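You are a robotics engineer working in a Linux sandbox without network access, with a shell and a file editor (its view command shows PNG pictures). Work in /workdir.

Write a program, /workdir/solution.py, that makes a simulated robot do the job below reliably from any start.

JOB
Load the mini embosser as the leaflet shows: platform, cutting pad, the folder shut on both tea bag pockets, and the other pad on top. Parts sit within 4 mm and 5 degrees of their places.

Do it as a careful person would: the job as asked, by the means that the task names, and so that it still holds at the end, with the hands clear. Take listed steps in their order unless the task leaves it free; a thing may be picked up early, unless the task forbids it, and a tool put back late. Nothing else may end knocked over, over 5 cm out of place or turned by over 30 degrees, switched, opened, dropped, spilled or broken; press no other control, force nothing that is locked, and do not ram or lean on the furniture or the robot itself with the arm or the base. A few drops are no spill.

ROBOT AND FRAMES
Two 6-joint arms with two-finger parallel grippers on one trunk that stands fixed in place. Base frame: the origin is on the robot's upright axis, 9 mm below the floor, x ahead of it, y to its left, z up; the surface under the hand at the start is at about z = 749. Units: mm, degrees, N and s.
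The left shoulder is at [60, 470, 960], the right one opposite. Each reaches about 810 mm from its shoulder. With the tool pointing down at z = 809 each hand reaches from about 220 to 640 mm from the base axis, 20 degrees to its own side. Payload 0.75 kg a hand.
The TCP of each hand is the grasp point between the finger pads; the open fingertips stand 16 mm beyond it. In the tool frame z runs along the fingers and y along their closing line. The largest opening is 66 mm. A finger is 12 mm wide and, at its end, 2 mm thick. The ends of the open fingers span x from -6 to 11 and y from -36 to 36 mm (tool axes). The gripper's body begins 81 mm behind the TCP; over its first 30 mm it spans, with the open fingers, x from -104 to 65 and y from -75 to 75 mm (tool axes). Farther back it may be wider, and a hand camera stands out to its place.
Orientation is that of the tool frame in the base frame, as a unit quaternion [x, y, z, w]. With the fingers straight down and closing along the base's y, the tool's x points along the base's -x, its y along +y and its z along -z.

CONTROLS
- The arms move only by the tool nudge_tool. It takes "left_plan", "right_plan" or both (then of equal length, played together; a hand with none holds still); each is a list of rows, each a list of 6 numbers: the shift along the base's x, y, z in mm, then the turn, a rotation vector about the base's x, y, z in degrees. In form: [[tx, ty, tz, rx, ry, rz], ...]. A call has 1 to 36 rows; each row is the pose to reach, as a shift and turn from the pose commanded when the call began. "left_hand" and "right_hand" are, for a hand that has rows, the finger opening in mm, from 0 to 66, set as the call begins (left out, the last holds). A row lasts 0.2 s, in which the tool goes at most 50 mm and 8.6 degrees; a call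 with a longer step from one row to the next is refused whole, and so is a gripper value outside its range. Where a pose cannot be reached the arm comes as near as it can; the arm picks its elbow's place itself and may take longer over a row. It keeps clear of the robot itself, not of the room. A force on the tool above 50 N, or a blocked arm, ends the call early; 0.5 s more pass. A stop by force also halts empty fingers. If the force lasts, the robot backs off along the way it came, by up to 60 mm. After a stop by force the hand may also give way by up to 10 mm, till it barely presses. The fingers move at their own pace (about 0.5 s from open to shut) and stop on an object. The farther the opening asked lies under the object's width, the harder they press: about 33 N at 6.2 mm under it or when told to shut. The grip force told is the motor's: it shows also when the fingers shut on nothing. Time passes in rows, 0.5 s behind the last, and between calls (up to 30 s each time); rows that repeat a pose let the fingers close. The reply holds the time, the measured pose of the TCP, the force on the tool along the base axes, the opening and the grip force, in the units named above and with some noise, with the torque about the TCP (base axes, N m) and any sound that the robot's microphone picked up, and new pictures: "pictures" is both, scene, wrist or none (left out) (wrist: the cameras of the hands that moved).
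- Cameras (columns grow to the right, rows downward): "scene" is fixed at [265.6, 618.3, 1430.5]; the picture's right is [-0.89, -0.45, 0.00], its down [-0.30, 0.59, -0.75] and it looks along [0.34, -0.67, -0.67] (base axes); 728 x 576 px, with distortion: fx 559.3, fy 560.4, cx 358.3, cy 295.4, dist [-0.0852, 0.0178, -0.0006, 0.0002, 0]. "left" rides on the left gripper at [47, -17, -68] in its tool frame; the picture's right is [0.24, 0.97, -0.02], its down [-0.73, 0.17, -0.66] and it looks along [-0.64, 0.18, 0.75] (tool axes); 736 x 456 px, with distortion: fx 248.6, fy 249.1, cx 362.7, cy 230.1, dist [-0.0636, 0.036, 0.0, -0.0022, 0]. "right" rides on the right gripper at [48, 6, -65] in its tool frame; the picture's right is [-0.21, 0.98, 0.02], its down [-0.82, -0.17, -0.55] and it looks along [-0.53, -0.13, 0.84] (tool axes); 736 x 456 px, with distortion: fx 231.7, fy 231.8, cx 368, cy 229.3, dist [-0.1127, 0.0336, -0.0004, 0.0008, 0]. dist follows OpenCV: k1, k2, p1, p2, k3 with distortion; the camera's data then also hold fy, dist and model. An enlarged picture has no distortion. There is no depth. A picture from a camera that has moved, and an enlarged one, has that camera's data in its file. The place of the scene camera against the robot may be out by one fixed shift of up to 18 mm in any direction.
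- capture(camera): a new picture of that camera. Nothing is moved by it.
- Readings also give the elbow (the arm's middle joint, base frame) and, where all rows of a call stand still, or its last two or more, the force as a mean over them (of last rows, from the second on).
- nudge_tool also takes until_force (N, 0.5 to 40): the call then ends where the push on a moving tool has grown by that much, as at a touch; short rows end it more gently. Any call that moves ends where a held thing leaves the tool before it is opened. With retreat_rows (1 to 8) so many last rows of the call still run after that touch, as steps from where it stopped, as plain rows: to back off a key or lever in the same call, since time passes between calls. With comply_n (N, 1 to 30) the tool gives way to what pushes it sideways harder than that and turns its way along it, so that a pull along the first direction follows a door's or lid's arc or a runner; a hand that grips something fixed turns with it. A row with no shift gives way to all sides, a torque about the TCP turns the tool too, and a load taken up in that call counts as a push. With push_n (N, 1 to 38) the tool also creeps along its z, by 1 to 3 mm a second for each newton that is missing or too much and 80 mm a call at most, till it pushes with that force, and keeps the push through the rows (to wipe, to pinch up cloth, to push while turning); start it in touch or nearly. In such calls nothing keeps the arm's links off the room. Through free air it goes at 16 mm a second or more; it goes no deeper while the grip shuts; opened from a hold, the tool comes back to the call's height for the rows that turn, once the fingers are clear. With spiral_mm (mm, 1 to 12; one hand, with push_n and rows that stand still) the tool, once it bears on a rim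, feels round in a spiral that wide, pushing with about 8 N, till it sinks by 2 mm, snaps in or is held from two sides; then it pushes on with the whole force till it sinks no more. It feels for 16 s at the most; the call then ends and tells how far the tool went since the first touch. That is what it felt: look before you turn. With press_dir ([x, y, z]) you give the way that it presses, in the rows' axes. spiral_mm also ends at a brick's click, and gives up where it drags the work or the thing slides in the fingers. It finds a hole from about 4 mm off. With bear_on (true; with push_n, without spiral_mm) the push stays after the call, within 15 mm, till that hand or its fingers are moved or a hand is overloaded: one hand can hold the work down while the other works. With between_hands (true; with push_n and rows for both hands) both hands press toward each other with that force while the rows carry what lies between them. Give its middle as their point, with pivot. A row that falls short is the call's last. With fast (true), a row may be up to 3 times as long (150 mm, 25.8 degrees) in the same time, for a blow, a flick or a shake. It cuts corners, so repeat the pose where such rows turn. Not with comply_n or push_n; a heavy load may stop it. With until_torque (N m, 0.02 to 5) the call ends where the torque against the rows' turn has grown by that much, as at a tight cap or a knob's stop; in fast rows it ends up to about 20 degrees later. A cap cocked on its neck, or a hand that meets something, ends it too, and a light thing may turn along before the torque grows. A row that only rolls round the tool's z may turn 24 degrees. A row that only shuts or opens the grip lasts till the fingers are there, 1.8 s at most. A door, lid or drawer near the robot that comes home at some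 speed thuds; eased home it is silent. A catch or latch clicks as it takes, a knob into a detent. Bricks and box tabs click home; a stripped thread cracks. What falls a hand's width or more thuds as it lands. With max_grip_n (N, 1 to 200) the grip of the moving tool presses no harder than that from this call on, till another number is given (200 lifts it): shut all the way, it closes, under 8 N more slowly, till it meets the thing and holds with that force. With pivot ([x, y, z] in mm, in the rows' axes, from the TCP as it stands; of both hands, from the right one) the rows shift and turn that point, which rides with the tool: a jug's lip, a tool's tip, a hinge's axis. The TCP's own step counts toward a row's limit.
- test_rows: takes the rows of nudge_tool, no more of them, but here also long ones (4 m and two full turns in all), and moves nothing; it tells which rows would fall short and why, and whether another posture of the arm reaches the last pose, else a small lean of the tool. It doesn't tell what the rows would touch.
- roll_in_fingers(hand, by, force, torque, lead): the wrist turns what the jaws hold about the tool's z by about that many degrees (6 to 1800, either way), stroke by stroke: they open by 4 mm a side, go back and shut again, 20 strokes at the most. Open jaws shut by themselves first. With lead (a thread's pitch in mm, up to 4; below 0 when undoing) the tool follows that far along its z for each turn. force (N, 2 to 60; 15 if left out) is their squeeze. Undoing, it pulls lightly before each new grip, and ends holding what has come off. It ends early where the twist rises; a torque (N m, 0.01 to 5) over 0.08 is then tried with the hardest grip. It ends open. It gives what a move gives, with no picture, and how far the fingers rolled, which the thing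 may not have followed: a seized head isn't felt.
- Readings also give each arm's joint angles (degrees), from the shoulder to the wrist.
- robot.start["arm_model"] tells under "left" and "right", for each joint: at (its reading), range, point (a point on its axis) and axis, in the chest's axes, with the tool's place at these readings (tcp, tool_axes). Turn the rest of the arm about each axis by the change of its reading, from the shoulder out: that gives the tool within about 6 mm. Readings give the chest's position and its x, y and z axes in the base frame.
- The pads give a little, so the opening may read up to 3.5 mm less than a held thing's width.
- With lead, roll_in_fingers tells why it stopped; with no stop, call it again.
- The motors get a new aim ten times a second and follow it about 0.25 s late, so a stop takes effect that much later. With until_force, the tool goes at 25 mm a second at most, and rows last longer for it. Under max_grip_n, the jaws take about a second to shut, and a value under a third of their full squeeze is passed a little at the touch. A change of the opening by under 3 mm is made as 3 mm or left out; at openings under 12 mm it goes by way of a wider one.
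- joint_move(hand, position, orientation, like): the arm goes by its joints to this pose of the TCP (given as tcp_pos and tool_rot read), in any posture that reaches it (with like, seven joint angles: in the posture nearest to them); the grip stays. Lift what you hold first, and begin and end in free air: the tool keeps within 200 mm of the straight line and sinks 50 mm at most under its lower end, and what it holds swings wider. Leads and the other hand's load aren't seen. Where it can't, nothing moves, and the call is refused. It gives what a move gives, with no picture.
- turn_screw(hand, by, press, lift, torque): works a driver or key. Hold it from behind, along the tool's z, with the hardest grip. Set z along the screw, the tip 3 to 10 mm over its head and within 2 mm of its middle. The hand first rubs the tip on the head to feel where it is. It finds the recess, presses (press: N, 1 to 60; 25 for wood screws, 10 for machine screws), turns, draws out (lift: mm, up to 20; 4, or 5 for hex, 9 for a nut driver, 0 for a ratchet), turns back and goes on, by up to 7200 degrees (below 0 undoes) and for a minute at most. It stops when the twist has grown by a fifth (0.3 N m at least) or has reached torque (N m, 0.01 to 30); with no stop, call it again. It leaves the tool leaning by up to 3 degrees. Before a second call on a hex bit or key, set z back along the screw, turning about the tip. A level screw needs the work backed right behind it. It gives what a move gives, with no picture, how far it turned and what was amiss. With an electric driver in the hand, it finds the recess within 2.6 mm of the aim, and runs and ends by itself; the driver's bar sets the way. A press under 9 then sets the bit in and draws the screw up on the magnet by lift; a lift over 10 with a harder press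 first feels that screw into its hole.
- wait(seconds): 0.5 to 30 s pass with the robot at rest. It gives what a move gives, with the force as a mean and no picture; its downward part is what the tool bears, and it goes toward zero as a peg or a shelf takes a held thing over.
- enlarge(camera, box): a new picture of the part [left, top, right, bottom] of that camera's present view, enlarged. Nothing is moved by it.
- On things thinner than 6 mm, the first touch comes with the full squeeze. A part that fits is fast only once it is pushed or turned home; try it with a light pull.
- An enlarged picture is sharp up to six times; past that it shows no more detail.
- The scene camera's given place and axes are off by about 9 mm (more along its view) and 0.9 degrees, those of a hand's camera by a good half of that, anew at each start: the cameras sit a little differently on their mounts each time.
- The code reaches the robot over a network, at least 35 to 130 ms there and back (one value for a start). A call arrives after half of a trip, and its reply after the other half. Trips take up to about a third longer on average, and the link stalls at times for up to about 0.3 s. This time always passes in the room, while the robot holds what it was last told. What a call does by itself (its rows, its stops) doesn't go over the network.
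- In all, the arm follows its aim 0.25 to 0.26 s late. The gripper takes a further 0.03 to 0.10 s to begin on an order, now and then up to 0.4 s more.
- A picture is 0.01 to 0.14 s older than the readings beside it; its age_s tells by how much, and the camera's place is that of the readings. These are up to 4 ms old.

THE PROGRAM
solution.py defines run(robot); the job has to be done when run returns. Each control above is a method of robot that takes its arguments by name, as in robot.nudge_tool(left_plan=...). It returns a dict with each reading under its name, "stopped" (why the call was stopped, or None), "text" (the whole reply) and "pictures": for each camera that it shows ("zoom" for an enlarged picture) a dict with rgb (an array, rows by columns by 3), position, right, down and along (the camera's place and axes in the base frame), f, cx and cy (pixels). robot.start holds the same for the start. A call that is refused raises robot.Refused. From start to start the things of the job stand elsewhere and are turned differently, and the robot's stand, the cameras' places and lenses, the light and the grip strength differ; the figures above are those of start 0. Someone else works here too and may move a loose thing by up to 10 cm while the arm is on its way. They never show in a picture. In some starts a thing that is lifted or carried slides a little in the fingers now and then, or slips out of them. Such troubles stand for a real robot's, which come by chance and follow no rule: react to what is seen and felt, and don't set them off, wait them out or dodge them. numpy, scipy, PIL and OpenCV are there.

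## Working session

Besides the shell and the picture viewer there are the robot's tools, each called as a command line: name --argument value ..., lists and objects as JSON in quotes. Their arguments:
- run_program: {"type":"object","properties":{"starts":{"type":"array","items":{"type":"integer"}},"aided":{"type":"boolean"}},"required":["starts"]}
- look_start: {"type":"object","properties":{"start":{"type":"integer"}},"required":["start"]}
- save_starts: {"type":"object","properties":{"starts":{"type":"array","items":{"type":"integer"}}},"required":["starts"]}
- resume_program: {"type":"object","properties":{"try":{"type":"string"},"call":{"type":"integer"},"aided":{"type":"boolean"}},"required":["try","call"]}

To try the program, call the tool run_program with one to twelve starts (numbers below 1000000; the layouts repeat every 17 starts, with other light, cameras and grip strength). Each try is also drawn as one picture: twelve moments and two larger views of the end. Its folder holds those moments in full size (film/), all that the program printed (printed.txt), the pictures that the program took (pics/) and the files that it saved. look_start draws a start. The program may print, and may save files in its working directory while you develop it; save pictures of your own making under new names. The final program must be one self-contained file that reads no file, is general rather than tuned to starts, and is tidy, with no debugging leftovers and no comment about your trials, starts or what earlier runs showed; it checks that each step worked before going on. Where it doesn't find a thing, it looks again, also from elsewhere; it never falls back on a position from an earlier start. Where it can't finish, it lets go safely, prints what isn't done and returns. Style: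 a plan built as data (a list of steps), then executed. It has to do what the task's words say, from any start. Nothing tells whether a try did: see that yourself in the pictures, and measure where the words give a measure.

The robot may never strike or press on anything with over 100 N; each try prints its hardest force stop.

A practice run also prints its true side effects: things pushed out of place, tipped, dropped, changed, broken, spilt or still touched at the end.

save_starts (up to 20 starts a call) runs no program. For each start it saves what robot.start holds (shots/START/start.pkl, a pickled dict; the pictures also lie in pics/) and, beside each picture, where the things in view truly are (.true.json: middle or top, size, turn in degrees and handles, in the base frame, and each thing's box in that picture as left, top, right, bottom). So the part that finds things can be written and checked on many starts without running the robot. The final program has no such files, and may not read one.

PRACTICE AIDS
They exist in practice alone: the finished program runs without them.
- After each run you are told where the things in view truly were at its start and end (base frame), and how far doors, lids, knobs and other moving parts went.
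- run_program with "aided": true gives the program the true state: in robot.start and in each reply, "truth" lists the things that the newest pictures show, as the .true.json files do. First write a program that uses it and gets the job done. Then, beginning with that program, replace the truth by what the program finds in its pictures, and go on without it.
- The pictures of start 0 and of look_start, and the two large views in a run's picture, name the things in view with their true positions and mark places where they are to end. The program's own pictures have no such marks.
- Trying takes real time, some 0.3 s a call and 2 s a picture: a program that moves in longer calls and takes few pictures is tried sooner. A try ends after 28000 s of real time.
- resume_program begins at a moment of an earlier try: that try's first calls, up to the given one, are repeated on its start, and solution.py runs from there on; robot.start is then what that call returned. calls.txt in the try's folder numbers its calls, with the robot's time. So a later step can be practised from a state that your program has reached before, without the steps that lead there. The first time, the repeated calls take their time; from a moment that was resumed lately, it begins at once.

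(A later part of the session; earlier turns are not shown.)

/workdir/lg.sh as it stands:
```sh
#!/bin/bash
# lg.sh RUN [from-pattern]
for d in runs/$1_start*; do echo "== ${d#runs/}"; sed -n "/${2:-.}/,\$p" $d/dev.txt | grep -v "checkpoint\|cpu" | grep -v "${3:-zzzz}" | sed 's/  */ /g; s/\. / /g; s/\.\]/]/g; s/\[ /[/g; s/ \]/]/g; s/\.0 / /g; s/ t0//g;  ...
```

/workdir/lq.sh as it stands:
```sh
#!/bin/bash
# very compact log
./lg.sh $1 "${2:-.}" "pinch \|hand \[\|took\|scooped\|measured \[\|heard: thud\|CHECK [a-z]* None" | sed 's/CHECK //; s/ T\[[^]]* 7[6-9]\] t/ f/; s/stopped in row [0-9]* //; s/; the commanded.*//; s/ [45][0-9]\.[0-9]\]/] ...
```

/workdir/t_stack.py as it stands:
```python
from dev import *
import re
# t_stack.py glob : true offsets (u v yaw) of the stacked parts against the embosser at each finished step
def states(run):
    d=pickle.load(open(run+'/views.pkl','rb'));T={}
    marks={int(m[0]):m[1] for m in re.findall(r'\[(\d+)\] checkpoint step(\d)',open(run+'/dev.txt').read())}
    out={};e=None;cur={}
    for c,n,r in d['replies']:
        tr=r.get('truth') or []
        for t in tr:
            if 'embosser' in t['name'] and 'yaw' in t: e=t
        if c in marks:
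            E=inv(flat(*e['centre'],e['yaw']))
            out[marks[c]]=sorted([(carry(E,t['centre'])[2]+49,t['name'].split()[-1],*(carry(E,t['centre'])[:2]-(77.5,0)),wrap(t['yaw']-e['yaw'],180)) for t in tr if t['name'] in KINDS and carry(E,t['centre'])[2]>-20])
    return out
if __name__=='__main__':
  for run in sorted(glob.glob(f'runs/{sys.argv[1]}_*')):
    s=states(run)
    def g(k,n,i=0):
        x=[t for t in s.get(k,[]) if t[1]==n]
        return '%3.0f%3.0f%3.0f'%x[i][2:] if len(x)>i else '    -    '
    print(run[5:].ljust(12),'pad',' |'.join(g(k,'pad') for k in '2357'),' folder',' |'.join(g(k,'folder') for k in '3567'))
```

run_program --starts '[53,54,55,56,57,58,59,60,61,62,63,64]' --aided true

```text
start 53: the program ran to its end; ended at 583 s after 253 calls; force stops 0; side effects: none; picture: runs/059_start53/film.png
truly, at the start (base frame, mm): mini platform middle [612.0, -231.0, 758.0], turned 86.0 degrees; mini cutting pad middle [499.0, -276.0, 763.0], turned -84.0 degrees; mini embossing folder middle [332.0, 167.0, 764.0], turned 94.0 degrees; small tea bag pocket middle [353.0, 5.0, 762.0], turned -78.0 degrees; small tea bag pocket middle [366.0, -110.0, 762.0], turned -86.0 degrees; mini cutting pad middle [397.0, -287.0, 763.0], turned -82.0 degrees; mini folder flap middle [275.0, 163.0, 764.0], turned to 180.0 degrees (shut 0.0, open 180.0); mini crank middle [514.0, 40.0, 818.0], turned to -0.0 degrees (shut 0.0, open 360.0); grey project board middle [471.0, -57.0, 751.0], turned -83.0 degrees; mini embosser middle [538.0, 13.0, 800.0], turned -83.0 degrees; mini roller middle [536.0, 36.0, 771.0], turned to -0.0 degrees (shut 0.0, open 360.0)
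truly, at the end (base frame, mm): mini platform middle [546.0, -63.0, 788.0], turned -84.0 degrees; mini cutting pad middle [546.0, -62.0, 796.0], turned -83.0 degrees; mini embossing folder middle [547.0, -65.0, 799.0], turned -83.0 degrees; small tea bag pocket middle [553.0, -96.0, 801.0], turned -83.0 degrees; small tea bag pocket middle [546.0, -31.0, 801.0], turned -85.0 degrees; mini cutting pad middle [546.0, -63.0, 805.0], turned -83.0 degrees; mini folder flap middle [547.0, -65.0, 803.0], turned to -0.0 degrees (shut 0.0, open 180.0); grey project board middle [471.0, -57.0, 751.0], turned -83.0 degrees; mini crank middle [514.0, 40.0, 818.0], turned to -0.1 degrees (shut 0.0, open 360.0); mini embosser middle [538.0, 13.0, 800.0], turned -83.0 degrees; mini roller middle [536.0, 36.0, 771.0], turned to -0.1 degrees (shut 0.0, open 360.0); leaflet middle [745.0, -4.0, 872.0], turned -81.0 degrees
truly, parts that move: mini folder flap turns from 0 (shut) to 180 (open) degrees: 180 at the start, -0 to 180 on the way, -0 at the end; mini crank turns from 0 (shut) to 360 (open) degrees: -0 at the start, -0.1 to -0 on the way, -0.1 at the end; mini roller turns from 0 (shut) to 360 (open) degrees: -0 at the start, -0.1 to -0 on the way, -0.1 at the end

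start 54: the program ran to its end; ended at 524 s after 233 calls; force stops 0; side effects: none; picture: runs/059_start54/film.png
truly, at the start (base frame, mm): mini platform middle [568.0, -313.0, 755.0], turned 99.0 degrees; mini cutting pad middle [479.0, -321.0, 760.0], turned -88.0 degrees; mini embossing folder middle [339.0, 125.0, 761.0], turned 92.0 degrees; small tea bag pocket middle [349.0, -33.0, 759.0], turned -82.0 degrees; small tea bag pocket middle [356.0, -147.0, 759.0], turned -90.0 degrees; mini cutting pad middle [376.0, -327.0, 760.0], turned -86.0 degrees; mini folder flap middle [282.0, 123.0, 761.0], turned to 180.0 degrees (shut 0.0, open 180.0); grey project board middle [463.0, -101.0, 748.0], turned -87.0 degrees; mini crank middle [512.0, -6.0, 814.0], turned to -0.0 degrees (shut 0.0, open 360.0); mini embosser middle [535.0, -34.0, 797.0], turned -87.0 degrees; mini roller middle [533.0, -12.0, 767.0], turned to -0.0 degrees (shut 0.0, open 360.0)
truly, at the end (base frame, mm): mini platform middle [540.0, -111.0, 785.0], turned -87.0 degrees; mini cutting pad middle [540.0, -110.0, 793.0], turned -87.0 degrees; mini embossing folder middle [540.0, -111.0, 796.0], turned -87.0 degrees; small tea bag pocket middle [538.0, -79.0, 797.0], turned -84.0 degrees; small tea bag pocket middle [541.0, -143.0, 797.0], turned -87.0 degrees; mini cutting pad middle [540.0, -111.0, 802.0], turned -87.0 degrees; mini folder flap middle [540.0, -111.0, 799.0], turned to -0.0 degrees (shut 0.0, open 180.0); grey project board middle [463.0, -101.0, 748.0], turned -87.0 degrees; mini crank middle [512.0, -6.0, 814.0], turned to -0.2 degrees (shut 0.0, open 360.0); mini embosser middle [535.0, -34.0, 797.0], turned -87.0 degrees; mini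 roller middle [533.0, -12.0, 767.0], turned to -0.2 degrees (shut 0.0, open 360.0)
truly, parts that move: mini folder flap turns from 0 (shut) to 180 (open) degrees: 180 at the start, -0 to 180 on the way, -0 at the end; mini crank turns from 0 (shut) to 360 (open) degrees: -0 at the start, -0.2 to -0 on the way, -0.2 at the end; mini roller turns from 0 (shut) to 360 (open) degrees: -0 at the start, -0.2 to -0 on the way, -0.2 at the end

start 55: the program ran to its end; ended at 656 s after 288 calls; force stops 0; side effects: none; picture: runs/059_start55/film.png
truly, at the start (base frame, mm): mini platform middle [594.0, -383.0, 761.0], turned -80.0 degrees; mini cutting pad middle [471.0, -317.0, 766.0], turned -90.0 degrees; mini embossing folder middle [346.0, 137.0, 767.0], turned 103.0 degrees; small tea bag pocket middle [352.0, -24.0, 765.0], turned -84.0 degrees; small tea bag pocket middle [354.0, -139.0, 765.0], turned -92.0 degrees; mini cutting pad middle [368.0, -319.0, 766.0], turned -88.0 degrees; mini folder flap middle [291.0, 124.0, 767.0], turned to 180.0 degrees (shut 0.0, open 180.0); mini crank middle [515.0, -4.0, 820.0], turned to -0.0 degrees (shut 0.0, open 360.0); mini embosser middle [537.0, -33.0, 803.0], turned -89.0 degrees; mini roller middle [536.0, -10.0, 773.0], turned to -0.0 degrees (shut 0.0, open 360.0); grey project board middle [463.0, -97.0, 754.0], turned -89.0 degrees
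truly, at the end (base frame, mm): mini platform middle [538.0, -111.0, 791.0], turned -88.0 degrees; mini cutting pad middle [540.0, -106.0, 799.0], turned -93.0 degrees; mini embossing folder middle [540.0, -110.0, 802.0], turned -90.0 degrees; small tea bag pocket middle [539.0, -77.0, 803.0], turned -87.0 degrees; small tea bag pocket middle [541.0, -140.0, 803.0], turned -92.0 degrees; mini cutting pad middle [540.0, -110.0, 808.0], turned -89.0 degrees; mini folder flap middle [540.0, -110.0, 805.0], turned to -0.0 degrees (shut 0.0, open 180.0); grey project board middle [463.0, -97.0, 754.0], turned -89.0 degrees; mini crank middle [515.0, -4.0, 820.0], turned to -0.3 degrees (shut 0.0, open 360.0); mini embosser middle [537.0, -33.0, 803.0], turned -89.0 degrees; mini roller middle [536.0, -10.0, 773.0], turned to -0.3 degrees (shut 0.0, open 360.0); leaflet middle [769.0, -89.0, 875.0], turned -96.0 degrees
truly, parts that move: mini folder flap turns from 0 (shut) to 180 (open) degrees: 180 at the start, -0 to 180 on the way, -0 at the end; mini crank turns from 0 (shut) to 360 (open) degrees: -0 at the start, -0.3 to -0 on the way, -0.3 at the end; mini roller turns from 0 (shut) to 360 (open) degrees: -0 at the start, -0.3 to -0 on the way, -0.3 at the end

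start 56: the program ran to its end; ended at 537 s after 243 calls; force stops 0; side effects: none; picture: runs/059_start56/film.png
truly, at the start (base frame, mm): mini platform middle [443.0, -326.0, 750.0], turned -95.0 degrees; mini cutting pad middle [364.0, -317.0, 754.0], turned -93.0 degrees; mini embossing folder middle [259.0, 142.0, 756.0], turned -92.0 degrees; small tea bag pocket middle [260.0, -19.0, 753.0], turned -87.0 degrees; small tea bag pocket middle [256.0, -133.0, 753.0], turned -95.0 degrees; mini cutting pad middle [261.0, -314.0, 754.0], turned -91.0 degrees; mini crank middle [425.0, -7.0, 809.0], turned to -0.0 degrees (shut 0.0, open 360.0); mini folder flap middle [316.0, 140.0, 756.0], turned to 180.0 degrees (shut 0.0, open 180.0); mini embosser middle [445.0, -37.0, 792.0], turned -92.0 degrees; mini roller middle [445.0, -14.0, 762.0], turned to -0.0 degrees (shut 0.0, open 360.0); grey project board middle [368.0, -97.0, 743.0], turned -92.0 degrees; leaflet middle [664.0, -144.0, 863.0], turned -90.0 degrees
truly, at the end (base frame, mm): mini platform middle [442.0, -112.0, 780.0], turned -92.0 degrees; mini cutting pad middle [442.0, -113.0, 788.0], turned -91.0 degrees; mini embossing folder middle [443.0, -115.0, 790.0], turned -92.0 degrees; small tea bag pocket middle [444.0, -85.0, 792.0], turned -90.0 degrees; small tea bag pocket middle [442.0, -147.0, 792.0], turned -90.0 degrees; mini cutting pad middle [442.0, -113.0, 797.0], turned -92.0 degrees; mini folder flap middle [443.0, -115.0, 794.0], turned to -0.0 degrees (shut 0.0, open 180.0); grey project board middle [367.0, -97.0, 743.0], turned -92.0 degrees; mini crank middle [424.0, -7.0, 809.0], turned to -0.1 degrees (shut 0.0, open 360.0); mini embosser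 middle [444.0, -37.0, 792.0], turned -92.0 degrees; mini roller middle [445.0, -15.0, 762.0], turned to -0.1 degrees (shut 0.0, open 360.0); leaflet middle [664.0, -144.0, 863.0], turned -90.0 degrees
truly, parts that move: mini crank turns from 0 (shut) to 360 (open) degrees: -0 at the start, -0.1 to -0 on the way, -0.1 at the end; mini folder flap turns from 0 (shut) to 180 (open) degrees: 180 at the start, -0 to 180 on the way, -0 at the end; mini roller turns from 0 (shut) to 360 (open) degrees: -0 at the start, -0.1 to -0 on the way, -0.1 at the end

start 57: the program ran to its end; ended at 540 s after 245 calls; force stops 0; side effects: none; picture: runs/059_start57/film.png
truly, at the start (base frame, mm): mini platform middle [502.0, -410.0, 758.0], turned 81.0 degrees; mini cutting pad middle [417.0, -393.0, 763.0], turned -97.0 degrees; mini embossing folder middle [351.0, 73.0, 764.0], turned 84.0 degrees; small tea bag pocket middle [336.0, -88.0, 762.0], turned -91.0 degrees; small tea bag pocket middle [324.0, -202.0, 762.0], turned -99.0 degrees; mini cutting pad middle [315.0, -382.0, 763.0], turned -95.0 degrees; mini folder flap middle [295.0, 78.0, 764.0], turned to 180.0 degrees (shut 0.0, open 180.0); mini crank middle [501.0, -88.0, 817.0], turned to -0.0 degrees (shut 0.0, open 360.0); grey project board middle [437.0, -174.0, 751.0], turned -96.0 degrees; mini embosser middle [518.0, -120.0, 800.0], turned -96.0 degrees; mini roller middle [521.0, -97.0, 770.0], turned to -0.0 degrees (shut 0.0, open 360.0)
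truly, at the end (base frame, mm): mini platform middle [509.0, -196.0, 788.0], turned -96.0 degrees; mini cutting pad middle [509.0, -195.0, 796.0], turned -97.0 degrees; mini embossing folder middle [510.0, -197.0, 799.0], turned -97.0 degrees; small tea bag pocket middle [517.0, -165.0, 800.0], turned -99.0 degrees; small tea bag pocket middle [507.0, -228.0, 800.0], turned -99.0 degrees; mini cutting pad middle [509.0, -196.0, 805.0], turned -96.0 degrees; mini folder flap middle [510.0, -197.0, 802.0], turned to -0.0 degrees (shut 0.0, open 180.0); grey project board middle [437.0, -174.0, 751.0], turned -96.0 degrees; mini crank middle [500.0, -88.0, 817.0], turned to -0.2 degrees (shut 0.0, open 360.0); mini embosser middle [518.0, -120.0, 800.0], turned -96.0 degrees; mini roller middle [521.0, -97.0, 770.0], turned to -0.2 degrees (shut 0.0, open 360.0)
truly, parts that move: mini folder flap turns from 0 (shut) to 180 (open) degrees: 180 at the start, -0 to 180 on the way, -0 at the end; mini crank turns from 0 (shut) to 360 (open) degrees: -0 at the start, -0.2 to -0 on the way, -0.2 at the end; mini roller turns from 0 (shut) to 360 (open) degrees: -0 at the start, -0.2 to -0 on the way, -0.2 at the end

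start 58: the program ran to its end; ended at 508 s after 218 calls; force stops 0; side effects: none; picture: runs/059_start58/film.png
truly, at the start (base frame, mm): mini platform middle [566.0, -318.0, 758.0], turned 80.0 degrees; mini cutting pad middle [480.0, -308.0, 763.0], turned -93.0 degrees; mini embossing folder middle [379.0, 148.0, 765.0], turned 91.0 degrees; small tea bag pocket middle [378.0, -9.0, 762.0], turned -87.0 degrees; small tea bag pocket middle [374.0, -124.0, 762.0], turned -95.0 degrees; mini cutting pad middle [377.0, -304.0, 763.0], turned -91.0 degrees; mini folder flap middle [322.0, 147.0, 765.0], turned to 180.0 degrees (shut 0.0, open 180.0); mini crank middle [543.0, 2.0, 818.0], turned to -0.0 degrees (shut 0.0, open 360.0); grey project board middle [485.0, -88.0, 751.0], turned -92.0 degrees; mini embosser middle [563.0, -28.0, 800.0], turned -92.0 degrees; mini roller middle [563.0, -6.0, 771.0], turned to -0.0 degrees (shut 0.0, open 360.0)
truly, at the end (base frame, mm): mini platform middle [560.0, -106.0, 788.0], turned -92.0 degrees; mini cutting pad middle [559.0, -105.0, 805.0], turned -92.0 degrees; mini embossing folder middle [559.0, -105.0, 799.0], turned -92.0 degrees; small tea bag pocket middle [561.0, -73.0, 801.0], turned -92.0 degrees; small tea bag pocket middle [559.0, -136.0, 801.0], turned -92.0 degrees; mini cutting pad middle [560.0, -105.0, 796.0], turned -92.0 degrees; mini folder flap middle [559.0, -105.0, 803.0], turned to -0.0 degrees (shut 0.0, open 180.0); grey project board middle [485.0, -89.0, 751.0], turned -92.0 degrees; mini crank middle [542.0, 1.0, 818.0], turned to -0.1 degrees (shut 0.0, open 360.0); mini embosser middle [562.0, -29.0, 800.0], turned -92.0 degrees; mini roller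 middle [563.0, -6.0, 771.0], turned to -0.1 degrees (shut 0.0, open 360.0)
truly, parts that move: mini folder flap turns from 0 (shut) to 180 (open) degrees: 180 at the start, -0 to 180 on the way, -0 at the end; mini crank turns from 0 (shut) to 360 (open) degrees: -0 at the start, -0.1 to -0 on the way, -0.1 at the end; mini roller turns from 0 (shut) to 360 (open) degrees: -0 at the start, -0.1 to -0 on the way, -0.1 at the end

start 59: the program ran to its end; ended at 493 s after 236 calls; force stops 0; side effects: none; picture: runs/059_start59/film.png
truly, at the start (base frame, mm): mini platform middle [656.0, -372.0, 762.0], turned -68.0 degrees; mini cutting pad middle [506.0, -302.0, 767.0], turned -89.0 degrees; mini embossing folder middle [368.0, 149.0, 769.0], turned -102.0 degrees; small tea bag pocket middle [383.0, -11.0, 766.0], turned -83.0 degrees; small tea bag pocket middle [387.0, -126.0, 766.0], turned -91.0 degrees; mini cutting pad middle [403.0, -306.0, 767.0], turned -87.0 degrees; mini folder flap middle [424.0, 137.0, 769.0], turned to 180.0 degrees (shut 0.0, open 180.0); mini crank middle [546.0, 11.0, 822.0], turned to -0.0 degrees (shut 0.0, open 360.0); grey project board middle [495.0, -82.0, 756.0], turned -88.0 degrees; mini embosser middle [568.0, -18.0, 805.0], turned -88.0 degrees
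truly, at the end (base frame, mm): mini platform middle [570.0, -95.0, 792.0], turned -88.0 degrees; mini cutting pad middle [570.0, -95.0, 801.0], turned -88.0 degrees; mini embossing folder middle [570.0, -95.0, 803.0], turned -89.0 degrees; small tea bag pocket middle [569.0, -63.0, 805.0], turned -89.0 degrees; small tea bag pocket middle [571.0, -126.0, 805.0], turned -91.0 degrees; mini cutting pad middle [570.0, -94.0, 809.0], turned -88.0 degrees; mini folder flap middle [570.0, -95.0, 807.0], turned to -0.0 degrees (shut 0.0, open 180.0); grey project board middle [495.0, -83.0, 756.0], turned -88.0 degrees; mini crank middle [546.0, 10.0, 822.0], turned to -0.2 degrees (shut 0.0, open 360.0); mini embosser middle [568.0, -18.0, 805.0], turned -88.0 degrees; mini roller middle [567.0, 4.0, 775.0], turned to -0.2 degrees (shut 0.0, open 360.0); leaflet middle [809.0, -63.0, 876.0], turned -84.0 degrees
truly, parts that move: mini folder flap turns from 0 (shut) to 180 (open) degrees: 180 at the start, -0 to 180 on the way, -0 at the end; mini crank turns from 0 (shut) to 360 (open) degrees: -0 at the start, -0.2 to -0 on the way, -0.2 at the end; mini roller turns from 0 (shut) to 360 (open) degrees: -0 at the start, -0.2 to -0 on the way, -0.2 at the end

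start 60: the program ran to its end; ended at 462 s after 197 calls; force stops 0; side effects: none; picture: runs/059_start60/film.png
truly, at the start (base frame, mm): mini platform middle [518.0, -455.0, 760.0], turned -59.0 degrees; mini cutting pad middle [405.0, -338.0, 765.0], turned -97.0 degrees; mini embossing folder middle [333.0, 125.0, 767.0], turned -99.0 degrees; small tea bag pocket middle [323.0, -33.0, 764.0], turned -91.0 degrees; small tea bag pocket middle [312.0, -147.0, 764.0], turned -99.0 degrees; mini cutting pad middle [303.0, -327.0, 765.0], turned -95.0 degrees; mini crank middle [488.0, -33.0, 820.0], turned to -0.0 degrees (shut 0.0, open 360.0); mini folder flap middle [389.0, 116.0, 767.0], turned to 180.0 degrees (shut 0.0, open 180.0); grey project board middle [425.0, -119.0, 754.0], turned -96.0 degrees; mini embosser middle [506.0, -64.0, 803.0], turned -96.0 degrees; mini roller middle [508.0, -42.0, 773.0], turned to -0.0 degrees (shut 0.0, open 360.0)
truly, at the end (base frame, mm): mini platform middle [499.0, -141.0, 790.0], turned -96.0 degrees; mini cutting pad middle [499.0, -141.0, 799.0], turned -96.0 degrees; mini embossing folder middle [499.0, -140.0, 801.0], turned -96.0 degrees; small tea bag pocket middle [497.0, -170.0, 803.0], turned -95.0 degrees; small tea bag pocket middle [502.0, -109.0, 803.0], turned -96.0 degrees; mini cutting pad middle [499.0, -140.0, 807.0], turned -96.0 degrees; mini folder flap middle [499.0, -140.0, 805.0], turned to -0.0 degrees (shut 0.0, open 180.0); grey project board middle [425.0, -119.0, 754.0], turned -96.0 degrees; mini crank middle [488.0, -33.0, 820.0], turned to -0.2 degrees (shut 0.0, open 360.0); mini embosser middle [506.0, -64.0, 803.0], turned -96.0 degrees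; mini roller middle [508.0, -42.0, 773.0], turned to -0.2 degrees (shut 0.0, open 360.0)
truly, parts that move: mini crank turns from 0 (shut) to 360 (open) degrees: -0 at the start, -0.2 to -0 on the way, -0.2 at the end; mini folder flap turns from 0 (shut) to 180 (open) degrees: 180 at the start, -0 to 180 on the way, -0 at the end; mini roller turns from 0 (shut) to 360 (open) degrees: -0 at the start, -0.2 to -0 on the way, -0.2 at the end

start 61: the program ran to its end; ended at 662 s after 303 calls; force stops 0; side effects: none; picture: runs/059_start61/film.png
truly, at the start (base frame, mm): mini platform middle [619.0, -229.0, 758.0], turned 84.0 degrees; mini cutting pad middle [526.0, -232.0, 763.0], turned -86.0 degrees; mini embossing folder middle [374.0, 211.0, 765.0], turned 86.0 degrees; small tea bag pocket middle [389.0, 53.0, 762.0], turned -80.0 degrees; small tea bag pocket middle [398.0, -62.0, 762.0], turned -88.0 degrees; mini cutting pad middle [423.0, -241.0, 763.0], turned -84.0 degrees; mini folder flap middle [317.0, 215.0, 765.0], turned to 180.0 degrees (shut 0.0, open 180.0); mini crank middle [551.0, 83.0, 818.0], turned to -0.0 degrees (shut 0.0, open 360.0); grey project board middle [505.0, -13.0, 751.0], turned -85.0 degrees; mini embosser middle [574.0, 55.0, 800.0], turned -85.0 degrees
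truly, at the end (base frame, mm): mini platform middle [579.0, -21.0, 788.0], turned -85.0 degrees; mini cutting pad middle [582.0, -21.0, 796.0], turned -88.0 degrees; mini embossing folder middle [578.0, -23.0, 799.0], turned -86.0 degrees; small tea bag pocket middle [577.0, 10.0, 801.0], turned -87.0 degrees; small tea bag pocket middle [581.0, -54.0, 801.0], turned -86.0 degrees; mini cutting pad middle [579.0, -21.0, 805.0], turned -86.0 degrees; mini folder flap middle [578.0, -23.0, 803.0], turned to -0.0 degrees (shut 0.0, open 180.0); grey project board middle [505.0, -13.0, 751.0], turned -85.0 degrees; mini crank middle [550.0, 83.0, 818.0], turned to -0.3 degrees (shut 0.0, open 360.0); mini embosser middle [573.0, 55.0, 800.0], turned -86.0 degrees; mini roller middle [572.0, 78.0, 771.0], turned to -0.3 degrees (shut 0.0, open 360.0); leaflet middle [787.0, 131.0, 872.0], turned -89.0 degrees
truly, parts that move: mini folder flap turns from 0 (shut) to 180 (open) degrees: 180 at the start, -0 to 180 on the way, -0 at the end; mini crank turns from 0 (shut) to 360 (open) degrees: -0 at the start, -0.3 to -0 on the way, -0.3 at the end; mini roller turns from 0 (shut) to 360 (open) degrees: -0 at the start, -0.3 to -0 on the way, -0.3 at the end

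start 62: the program ran to its end; ended at 531 s after 241 calls; force stops 0; side effects: none; picture: runs/059_start62/film.png
truly, at the start (base frame, mm): mini platform middle [534.0, -356.0, 752.0], turned 89.0 degrees; mini cutting pad middle [450.0, -351.0, 757.0], turned -94.0 degrees; mini embossing folder middle [359.0, 108.0, 759.0], turned 96.0 degrees; small tea bag pocket middle [354.0, -50.0, 756.0], turned -88.0 degrees; small tea bag pocket middle [347.0, -165.0, 756.0], turned -96.0 degrees; mini cutting pad middle [347.0, -345.0, 757.0], turned -92.0 degrees; mini folder flap middle [303.0, 102.0, 759.0], turned to 180.0 degrees (shut 0.0, open 180.0); mini crank middle [519.0, -42.0, 812.0], turned to -0.0 degrees (shut 0.0, open 360.0); mini embosser middle [538.0, -73.0, 794.0], turned -93.0 degrees; mini roller middle [539.0, -50.0, 765.0], turned to -0.0 degrees (shut 0.0, open 360.0); grey project board middle [460.0, -131.0, 745.0], turned -93.0 degrees
truly, at the end (base frame, mm): mini platform middle [534.0, -150.0, 782.0], turned -93.0 degrees; mini cutting pad middle [534.0, -148.0, 799.0], turned -93.0 degrees; mini embossing folder middle [535.0, -149.0, 793.0], turned -94.0 degrees; small tea bag pocket middle [538.0, -118.0, 795.0], turned -95.0 degrees; small tea bag pocket middle [530.0, -180.0, 795.0], turned -96.0 degrees; mini cutting pad middle [534.0, -148.0, 790.0], turned -93.0 degrees; mini folder flap middle [535.0, -149.0, 797.0], turned to -0.0 degrees (shut 0.0, open 180.0); grey project board middle [459.0, -131.0, 745.0], turned -93.0 degrees; mini crank middle [519.0, -43.0, 812.0], turned to -0.2 degrees (shut 0.0, open 360.0); mini embosser middle [538.0, -73.0, 794.0], turned -93.0 degrees; mini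 roller middle [539.0, -51.0, 765.0], turned to -0.2 degrees (shut 0.0, open 360.0); leaflet middle [762.0, -123.0, 866.0], turned -101.0 degrees
truly, parts that move: mini folder flap turns from 0 (shut) to 180 (open) degrees: 180 at the start, -0 to 180 on the way, -0 at the end; mini crank turns from 0 (shut) to 360 (open) degrees: -0 at the start, -0.2 to -0 on the way, -0.2 at the end; mini roller turns from 0 (shut) to 360 (open) degrees: -0 at the start, -0.2 to -0 on the way, -0.2 at the end

start 63: the program ran to its end; ended at 463 s after 211 calls; force stops 0; side effects: none; picture: runs/059_start63/film.png
truly, at the start (base frame, mm): mini platform middle [595.0, -225.0, 763.0], turned 81.0 degrees; mini cutting pad middle [506.0, -286.0, 768.0], turned -86.0 degrees; mini embossing folder middle [349.0, 158.0, 769.0], turned -85.0 degrees; small tea bag pocket middle [368.0, -1.0, 767.0], turned -80.0 degrees; small tea bag pocket middle [378.0, -116.0, 767.0], turned -88.0 degrees; mini cutting pad middle [403.0, -294.0, 768.0], turned -84.0 degrees; mini folder flap middle [405.0, 162.0, 769.0], turned to 180.0 degrees (shut 0.0, open 180.0); mini crank middle [530.0, 29.0, 822.0], turned to -0.0 degrees (shut 0.0, open 360.0); mini embosser middle [554.0, 2.0, 805.0], turned -85.0 degrees; mini roller middle [552.0, 24.0, 775.0], turned to -0.0 degrees (shut 0.0, open 360.0); grey project board middle [484.0, -67.0, 756.0], turned -85.0 degrees
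truly, at the end (base frame, mm): mini platform middle [560.0, -76.0, 793.0], turned -85.0 degrees; mini cutting pad middle [560.0, -74.0, 801.0], turned -85.0 degrees; mini embossing folder middle [561.0, -75.0, 804.0], turned -86.0 degrees; small tea bag pocket middle [560.0, -42.0, 806.0], turned -87.0 degrees; small tea bag pocket middle [563.0, -106.0, 806.0], turned -88.0 degrees; mini cutting pad middle [560.0, -75.0, 810.0], turned -85.0 degrees; mini folder flap middle [561.0, -75.0, 807.0], turned to -0.0 degrees (shut 0.0, open 180.0); grey project board middle [484.0, -67.0, 756.0], turned -85.0 degrees; mini crank middle [529.0, 29.0, 822.0], turned to -0.2 degrees (shut 0.0, open 360.0); mini embosser middle [553.0, 2.0, 805.0], turned -85.0 degrees; mini roller middle [551.0, 24.0, 775.0], turned to -0.2 degrees (shut 0.0, open 360.0); leaflet middle [787.0, -2.0, 877.0], turned -80.0 degrees
truly, parts that move: mini folder flap turns from 0 (shut) to 180 (open) degrees: 180 at the start, -0 to 180 on the way, -0 at the end; mini crank turns from 0 (shut) to 360 (open) degrees: -0 at the start, -0.2 to -0 on the way, -0.2 at the end; mini roller turns from 0 (shut) to 360 (open) degrees: -0 at the start, -0.2 to -0 on the way, -0.2 at the end

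start 64: the program ran to its end; ended at 541 s after 263 calls; force stops 0; side effects: none; picture: runs/059_start64/film.png
truly, at the start (base frame, mm): mini platform middle [577.0, -267.0, 762.0], turned 83.0 degrees; mini cutting pad middle [485.0, -269.0, 767.0], turned -94.0 degrees; mini embossing folder middle [390.0, 195.0, 769.0], turned -102.0 degrees; small tea bag pocket middle [390.0, 32.0, 766.0], turned -88.0 degrees; small tea bag pocket middle [383.0, -82.0, 766.0], turned -96.0 degrees; mini cutting pad middle [382.0, -263.0, 767.0], turned -92.0 degrees; mini folder flap middle [446.0, 183.0, 769.0], turned to 180.0 degrees (shut 0.0, open 180.0); mini crank middle [554.0, 40.0, 822.0], turned to -0.0 degrees (shut 0.0, open 360.0); grey project board middle [495.0, -49.0, 755.0], turned -93.0 degrees; mini embosser middle [573.0, 9.0, 804.0], turned -93.0 degrees; mini roller middle [575.0, 32.0, 775.0], turned to -0.0 degrees (shut 0.0, open 360.0)
truly, at the end (base frame, mm): mini platform middle [569.0, -68.0, 792.0], turned -93.0 degrees; mini cutting pad middle [569.0, -67.0, 800.0], turned -94.0 degrees; mini embossing folder middle [570.0, -68.0, 803.0], turned -93.0 degrees; small tea bag pocket middle [569.0, -99.0, 805.0], turned -93.0 degrees; small tea bag pocket middle [574.0, -38.0, 805.0], turned -94.0 degrees; mini cutting pad middle [569.0, -68.0, 809.0], turned -93.0 degrees; mini folder flap middle [570.0, -68.0, 807.0], turned to -0.0 degrees (shut 0.0, open 180.0); grey project board middle [495.0, -49.0, 755.0], turned -93.0 degrees; mini crank middle [554.0, 40.0, 822.0], turned to -0.2 degrees (shut 0.0, open 360.0); mini embosser middle [573.0, 9.0, 804.0], turned -93.0 degrees; mini roller middle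 [575.0, 32.0, 775.0], turned to -0.2 degrees (shut 0.0, open 360.0); leaflet middle [771.0, -25.0, 876.0], turned -96.0 degrees
truly, parts that move: mini folder flap turns from 0 (shut) to 180 (open) degrees: 180 at the start, -0 to 180 on the way, -0 at the end; mini crank turns from 0 (shut) to 360 (open) degrees: -0 at the start, -0.2 to -0 on the way, -0.2 at the end; mini roller turns from 0 (shut) to 360 (open) degrees: -0 at the start, -0.2 to -0 on the way, -0.2 at the end
```

```bash
cd /workdir && cat fin.py; python3 fin.py 059 8; ./lq.sh 059 | cut -c1-1500
```

```text
from dev import *
import re
# fin.py RUN : final true offsets (u v yaw) of all parts, from the last aided reply
from t_stack import states
for run in sorted(glob.glob(f'runs/{sys.argv[1]}_*')):
    s=states(run)
    for k in sys.argv[2] if len(sys.argv)>2 else '8':
        x=s.get(k,[]);x=[(t[0],t[1],t[2]-31.4*np.sign(t[2])*(t[1]=="pocket"),*t[3:]) for t in x];w=max([norm(np.array(t[2:4])) for t in x]+[0])
        print(run[9:],k,' '.join('%s(%.0f %.0f %.0f)'%(t[1][:3],*t[2:]) for t in x).replace('-0 ','0 ').replace('-0)','0)'),'worst %.1f'%w)
start53 8 pla(-1 -1 -1) pad(-2 -1 0) fol(1 -1 0) poc(-1 3 -2) poc(1 2 0) pad(-1 -1 0) worst 3.0
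start54 8 pla(0 1 0) pad(-1 1 0) fol(0 1 0) poc(-1 1 3) poc(0 0 0) pad(0 1 0) worst 1.7
start55 8 pla(1 0 1) pad(-4 2 -4) fol(0 2 -1) poc(-2 1 2) poc(-2 2 -3) pad(0 2 0) worst 4.8
start56 8 pla(-2 1 0) pad(-1 1 1) fol(0 2 0) poc(2 2 2) poc(1 2 2) pad(-1 1 0) worst 2.6
start57 8 pla(-1 -1 0) pad(-2 -1 -1) fol(0 0 -1) poc(-1 4 -3) poc(0 0 -3) pad(-1 -1 0) worst 3.9
start58 8 pla(0 1 0) pad(-1 1 0) fol(-1 0 0) poc(-2 1 0) poc(-2 1 0) pad(-1 0 0) worst 2.2
start59 8 pla(0 -1 0) pad(0 -1 0) fol(0 -1 -1) poc(-1 -1 -1) poc(-1 -1 -3) pad(-1 -1 0) worst 1.6
start60 8 pla(0 1 0) pad(0 1 0) fol(-1 1 0) poc(-1 1 0) poc(-3 2 1) pad(-1 1 0) worst 3.3
start61 8 pla(-1 1 1) pad(-1 4 -2) fol(1 0 0) poc(-1 1 -1) poc(0 0 0) pad(-1 1 0) worst 3.8
start62 8 pla(0 0 0) pad(-2 0 0) fol(-1 1 -1) poc(-1 2 -2) poc(-2 -2 -3) pad(-2 0 0) worst 2.9
start63 8 pla(1 0 0) pad(-1 0 0) fol(0 1 -1) poc(-2 3 -2) poc(0 1 -3) pad(0 0 0) worst 3.5
start64 8 pla(0 0 0) pad(-1 0 -1) fol(0 1 0) poc(1 3 -1) poc(-1 2 0) pad(0 0 0) worst 3.5

== 059_start53|[75] platform [14.1 74] -0.2 T[15 75] -1 |[97] pad [13 75] 0 T[14 75] 0 |[102] P the folder is no longer where it was|[154] folder [15.5 77.3] 0 T[16 76] 0 f 87 |[177] pocket [-16.8 78.4] -2.3 T[-17 79] -3 f 87 |[201] pocket [47.8 77.9] 0.5 T[49 78] 0 f 87 |[213] flap [16 77.9] 0 T[16 76] t -0 |[240] pad [14 75.5] 0 T[14 76] 0 |[252] pad [13.5 74.5] 0 T[15 74] 0 T[17 74] 0 |
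== 059_start54|[70] platform [14.8 73.9] 0.1 T[14 74] 0 |[92] pad [13.5 75.5] 0 T[14 75] 0 |[136] folder [16 73.3] 0 T[15 74] 0 f 93.1 |[156] pocket [-16.4 72.6] 2.7 T[-17 73] 3 f 93.1 |[177] pocket [47.4 72.8] -0.2 T[47 74] 0 f 93.1 |[189] flap [17.2 74.9] 0 T[16 75] t -0 |[195] slid|[197] flap [15.2 75.4] 0 T[14 76] t -0 |[220] pad [14.5 75] 0 T[14 75] 0 |[232] pad [14 77] 0 T[14 76] 0 T[14 76] 0 |
== 059_start55|[45] platform [15.2 74.1] 0.8 T[15 75] 1 |[55] !! (right hand): the held thing left the tool|[55] P the right arm did not get there: (right hand): the held thing left the tool; the co|[65] pad None T[221 7 12] -1 |[90] pad [13 75.5] 0 T[12 76] 0 |[137] folder [16 76.3] 0 T[16 76] 0 f 86.9 |[157] pocket [-16.9 75.9] 5.4 T[-18 75] 6 f 86.9 |[164] slid|[167] pocket [-15.6 74.8] 3 T[-17 74] 3 f 86.9 |[192] pocket [47.1 77.7] -4.2 T[46 77] -4 f 86.9 |[198] slid|[201] pocket [47.4 74.7] -1.9 T[47 74] -2 f 86.9 |[214] flap [17.9 76.3] 2.3 T[18 76] t -0 |[222] slid|[224] flap [13 72.7] 0 T[13 72] t -0 |[231] slid|[233] flap [18 74.7] 0 T[18 74] t -0 |[240] slid|[242] flap [12.5 75.7] 0 T[13 75] t -0 |[249] slid|[251] flap [14.5 74.7] 0 T[14 74] t -0 |[273] pad [15 75.5] -0.8 T[14 75] 0 |[287] pad [15 77] 0 T[14 77] 0 T[14 77] -1 |
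== 059_start56|[41] platform [12.8 74.8] -0.6 T[12 74] 0 |[62] pad [14 75] 0.8 T[13 74] 1 |[66] P the folder is no longer where it was|[110] folder [16 73.3] 0 T[15 74] 0 f 93.4 |[158] pocket [-14.9 73.9] 1.9 T[-16 74] 2 f 93.4 |[168] P the right arm did not get there: out of reach|[198] pocket [47 73.8] 2.6 T[46 74] 3 f 93.4 |[210] flap [16.5 75.1] -0.8 T[15 75] t -0 |[232] pad [14 75] 0.8 T[13 75] 0 |[242] pad [14 76.5] 0.8 T[13 75] 0 T[15 76] 0 |
== 059_start57|[62] platform [14.1 75.2] -0.2 T[14 76] 0 |[85] pad [14.5 76] 0 T[14 76] 0 |[126] folder [16 71.8] 0 T[15 73] 0 f 94.6 |[132] slid|[134] folder [14 80.3] 0 T[14 78] 0 f 94.7 |[141] slid|[143] folder [15 75.3] -0.8 T[14 75] 0 f 94.7 |[166] pocket [-17.1 77.7] -2 T[-17 78] -2 f 94.7 |[194] pocket [45.9 75.1] -2.2 T[45 75] -2 f 94.7 |[206] flap [15.6 78.5] -1.5 T[15 77] t -0 |[231] pad [15 75] 0 T[14 75] 0 |[244] pad [15 74.5] 0 T[14 74] 0 T[15 75] -1 |
== 059_start58|[60] platform [14.5 74.3] 0.1 T[14 75] 0 |[82] pad [13 75.5] 0.8 T[14 76] 0 |[127] folder [15 74.8] 0 T[15 75] 0 f 90.3 |[149] pocket [-17.3 75] 0.2 T[-17 75] 0 f 90.3 |[171] pocket [45.4 75.5] 0.2 T[45 76] 0 f 90.3 |[185] flap [14.4 75.6] 0 T[15 75] t -0 |[207] pad [14.5 75] 0 T[15 75] 0 |[217] pad [14 75.5] 0 T[14 75] 0 T[14 75] 0 |
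== 059_start59|[72] platform [14.5 74.2] 0.2 T[15 75] 0 |[83] !! (right hand): the held thing left the tool|[98] pad [14 75] 0 T[16 76] 0 |[139] folder [16.5 74.8] 0 T[18 74] 0 f 87.2 |[158] pocket [-14.6 75] -0.2 T[-13 75] 0 f 87.2 |[187] pocket [48.3 74.8] -1.9 T[49 74] -2 f 87.2 |[200] flap [15.2 75.3] -0.8 T[16 76] t -0 |[223] pad [14 75] 0 T[15 75] 0 |[235] pad [13.5 75] -0.8 T[15 75] 0 T[16 75] -1 |
== 059_start60|[42] platform [15 74.9] -0.2 T[14 75] 0 |[64] pad [14 75] 0 T[14 75] 0 |[103] folder [13 75.8] 0 T[12 74] 0 f 90 |[125] pocket [-17.7 74.1] 0.3 T[-18 75] 0 f 90 |[150] pocket [43.8 75.6] 1 T[43 76] 1 f 90 |[163] flap [13.5 76.2] 0 T[12 75] t -0 |[184] pad [14 75] 0 T[13 75] 0 |[196] pad [14 77] 0.8 T[13 76] 0 T[13 76] 0 |
== 059_start61|[72] platform [15.3 73.6] 0.2 T[16 74] 0 |[95] pad [14 75.5] 0 T[16 75] 0 |[142] folder [16.5 73.3] -0.8 T[17 73] -1 f 86.3 |[155] P the pocket is not in the hand|[177] P the pocket is not in the hand|[211] pocket [-16.1 74.1] -1.9 T[-16 74] -2 f 86.3 |[237] pocket [49.3 71.7] -4.8 T[49 71] -5 f 86.3 |[243] slid|[246] pocket [48.2 73.5] -0.6 T[48 72] -1 f 86.3 |[258] flap [16.7 73.6] -0.8 T[17 73] t -0 |[287] pad [14 75.5] 0.8 T[15 75] 0 |[302] pad [13.5 73.5] -0.8 T[14 73] -1 T[16 72] -1 |
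== 059_start62|[50] !! (right hand): the held thing left the tool|[50] P the right arm did not get there: (right hand): the held thing left the tool;|[82] platform [14.6 74.7] 0.3 T[15 75] 0 |[102] pad [12.5 75.5] 0 T[13 75] 0 |[143] folder [14.5 75.3] 0 T[15 74] -1 f 91.6 |[169] pocket [-16.3 74.9] -0.6 T[-16 74] -1 f 91.6 |[192] pocket [45.7 71.8] -2.2 T[46 71] -3 f 91.6 |[207] flap [14.1 75.5] -0.8 T[14 75] t -0 |[228] pad [12.5 75.5] -0.8 T[13 75] 0 |[240] pad [12.5 76.5] 0 T[13 75] 0 T[14 76] -1 |
== 059_start63|[63] platform [14.9 75.5] 0.3 T[15 76] 0 |[88] pad [13 75.5] 0 T[14 75] 0 |[126] folder [15.5 75.3] -0.8 T[16 75] -1 f 94 |[145] pocket [-17.4 75.4] -1 T[-17 76] -1 f 94 |[166] pocket [46.9 74.6] -1.9 T[47 74] -2 f 94 |[178] flap [15 76.6] -1.5 T[15 75] t -0 |[198] pad [15 75] 0 T[15 75] 0 |[210] pad [15 75.5] -0.8 T[15 75] 0 T[15 76] -1 |
== 059_start64|[38] !! (right hand): the held thing left the tool|[38] P the right arm did not get there: (right hand): the held thing left the tool|[91] platform [14.2 75.5] 0.2 T[15 75] 0 |[117] pad [14.5 75] 0 T[14 74] 0 |[155] folder [15 76.8] 0 T[15 75] 0 f 94.1 |[175] pocket [-15.5 77.7] -1.2 T[-15 78] -2 f 94.1 |[199] pocket [47.1 78.8] 0.6 T[47 79] 0 f 94.1 |[207] slid|[210] pocket [46.3 76.6] -0.1 T[46 77] 0 f 94.2 |[223] flap [15.3 77.5] 0 T[15 75] t -0 |[247] pad [14.5 76.5] 0 T[15 76] 0 |[262] pad [14.5 76.5] 0.8 T[15 75] 0 T[15 76] 0 |
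```

```bash
cd /workdir && cat t_stack.py; cat tj.py; python3 fin.py 059 2345678 | grep "start55\|start61\|start57"
```

```text
from dev import *
import re
# t_stack.py glob : true offsets (u v yaw) of the stacked parts against the embosser at each finished step
def states(run):
    d=pickle.load(open(run+'/views.pkl','rb'));T={}
    marks={int(m[0]):m[1] for m in re.findall(r'\[(\d+)\] checkpoint step(\d)',open(run+'/dev.txt').read())}
    out={};e=None;cur={}
    for c,n,r in d['replies']:
        tr=r.get('truth') or []
        for t in tr:
            if 'embosser' in t['name'] and 'yaw' in t: e=t
        if c in marks:
            E=inv(flat(*e['centre'],e['yaw']))
            out[marks[c]]=sorted([(carry(E,t['centre'])[2]+49,t['name'].split()[-1],*(carry(E,t['centre'])[:2]-(77.5,0)),wrap(t['yaw']-e['yaw'],180)) for t in tr if t['name'] in KINDS and carry(E,t['centre'])[2]>-20])
    return out
if __name__=='__main__':
  for run in sorted(glob.glob(f'runs/{sys.argv[1]}_*')):
    s=states(run)
    def g(k,n,i=0):
        x=[t for t in s.get(k,[]) if t[1]==n]
        return '%3.0f%3.0f%3.0f'%x[i][2:] if len(x)>i else '    -    '
    print(run[5:].ljust(12),'pad',' |'.join(g(k,'pad') for k in '2357'),' folder',' |'.join(g(k,'folder') for k in '3567'))
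from dev import *
# tj.py RUN from to name : jaws and nearest part per call
V,d=load_views(sys.argv[1]);B=inv(board_of(d['start']['truth']));L,R=arms_of(sys.argv[1],1)
for c,n,r in d['replies']:
    if int(sys.argv[2])<=c<=int(sys.argv[3]) and 'right_opening' in r:
        R.read(r);h=carry(R.tip,HEEL)
        t=min([t for t in r['truth'] if sys.argv[4] in t['name']],key=lambda t:norm(carry(B,t['centre'])-h))
        print(c,r['right_opening'],r['right_grip_force'],'h',*h.round().astype(int),'T',*carry(B,t['centre']).round().astype(int),'t%d'%t['tilt'],'STOP'*bool(r['stopped']),end=' ; ')
print()
start55 2 pla(1 0 1) pad(-2 1 0) worst 2.6
start55 3 pla(1 0 1) pad(-1 2 -2) fol(2 1 0) worst 2.2
start55 4 pla(1 0 1) pad(-1 2 -2) fol(2 1 0) poc(0 -1 3) worst 2.2
start55 5 pla(1 0 1) pad(0 0 -2) fol(2 -1 0) poc(1 -3 3) poc(1 -1 -2) worst 2.9
start55 6 pla(1 0 1) pad(-4 -2 -4) fol(-1 -1 -1) poc(-2 -2 2) poc(-2 -1 -3) worst 4.2
start55 7 pla(1 0 1) pad(-4 -2 -4) fol(-1 -1 -1) poc(-2 -2 2) poc(-2 -1 -3) pad(0 0 0) worst 4.2
start55 8 pla(1 0 1) pad(-4 2 -4) fol(0 2 -1) poc(-2 1 2) poc(-2 2 -3) pad(0 2 0) worst 4.8
start57 2 pla(-1 1 0) pad(-1 1 0) worst 1.5
start57 3 pla(-1 1 0) pad(-2 2 -1) fol(-1 0 0) worst 3.0
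start57 4 pla(-1 1 0) pad(-2 2 -1) fol(-1 0 0) poc(-1 3 -2) worst 3.0
start57 5 pla(-1 1 0) pad(-2 2 -1) fol(-1 0 0) poc(-1 3 -2) poc(-1 0 -2) worst 3.0
start57 6 pla(-1 1 0) pad(-1 2 -1) fol(0 2 -1) poc(-1 6 -3) poc(-1 2 -3) worst 5.9
start57 7 pla(-1 1 0) pad(-1 2 -1) fol(0 2 -1) poc(-1 6 -3) poc(-1 2 -3) pad(-1 0 0) worst 5.9
start57 8 pla(-1 -1 0) pad(-2 -1 -1) fol(0 0 -1) poc(-1 4 -3) poc(0 0 -3) pad(-1 -1 0) worst 3.9
start61 2 pla(0 -1 0) pad(0 0 0) worst 0.8
start61 3 pla(0 -1 0) pad(-1 2 -2) fol(2 -2 -1) worst 2.5
start61 4 pla(0 -1 0) pad(-1 2 -2) fol(2 -2 -1) poc(0 -1 -2) worst 2.5
start61 5 pla(0 -1 0) pad(-1 2 -2) fol(2 -2 -1) poc(0 -1 -2) poc(1 -3 -1) worst 2.9
start61 6 pla(0 -1 0) pad(-1 2 -2) fol(2 -2 -1) poc(0 -1 -2) poc(1 -2 -1) worst 2.5
start61 7 pla(0 -1 0) pad(-1 2 -2) fol(1 -2 -1) poc(0 -1 -2) poc(1 -3 -1) pad(-1 0 0) worst 2.9
start61 8 pla(-1 1 1) pad(-1 4 -2) fol(1 0 0) poc(-1 1 -1) poc(0 0 0) pad(-1 1 0) worst 3.8
```

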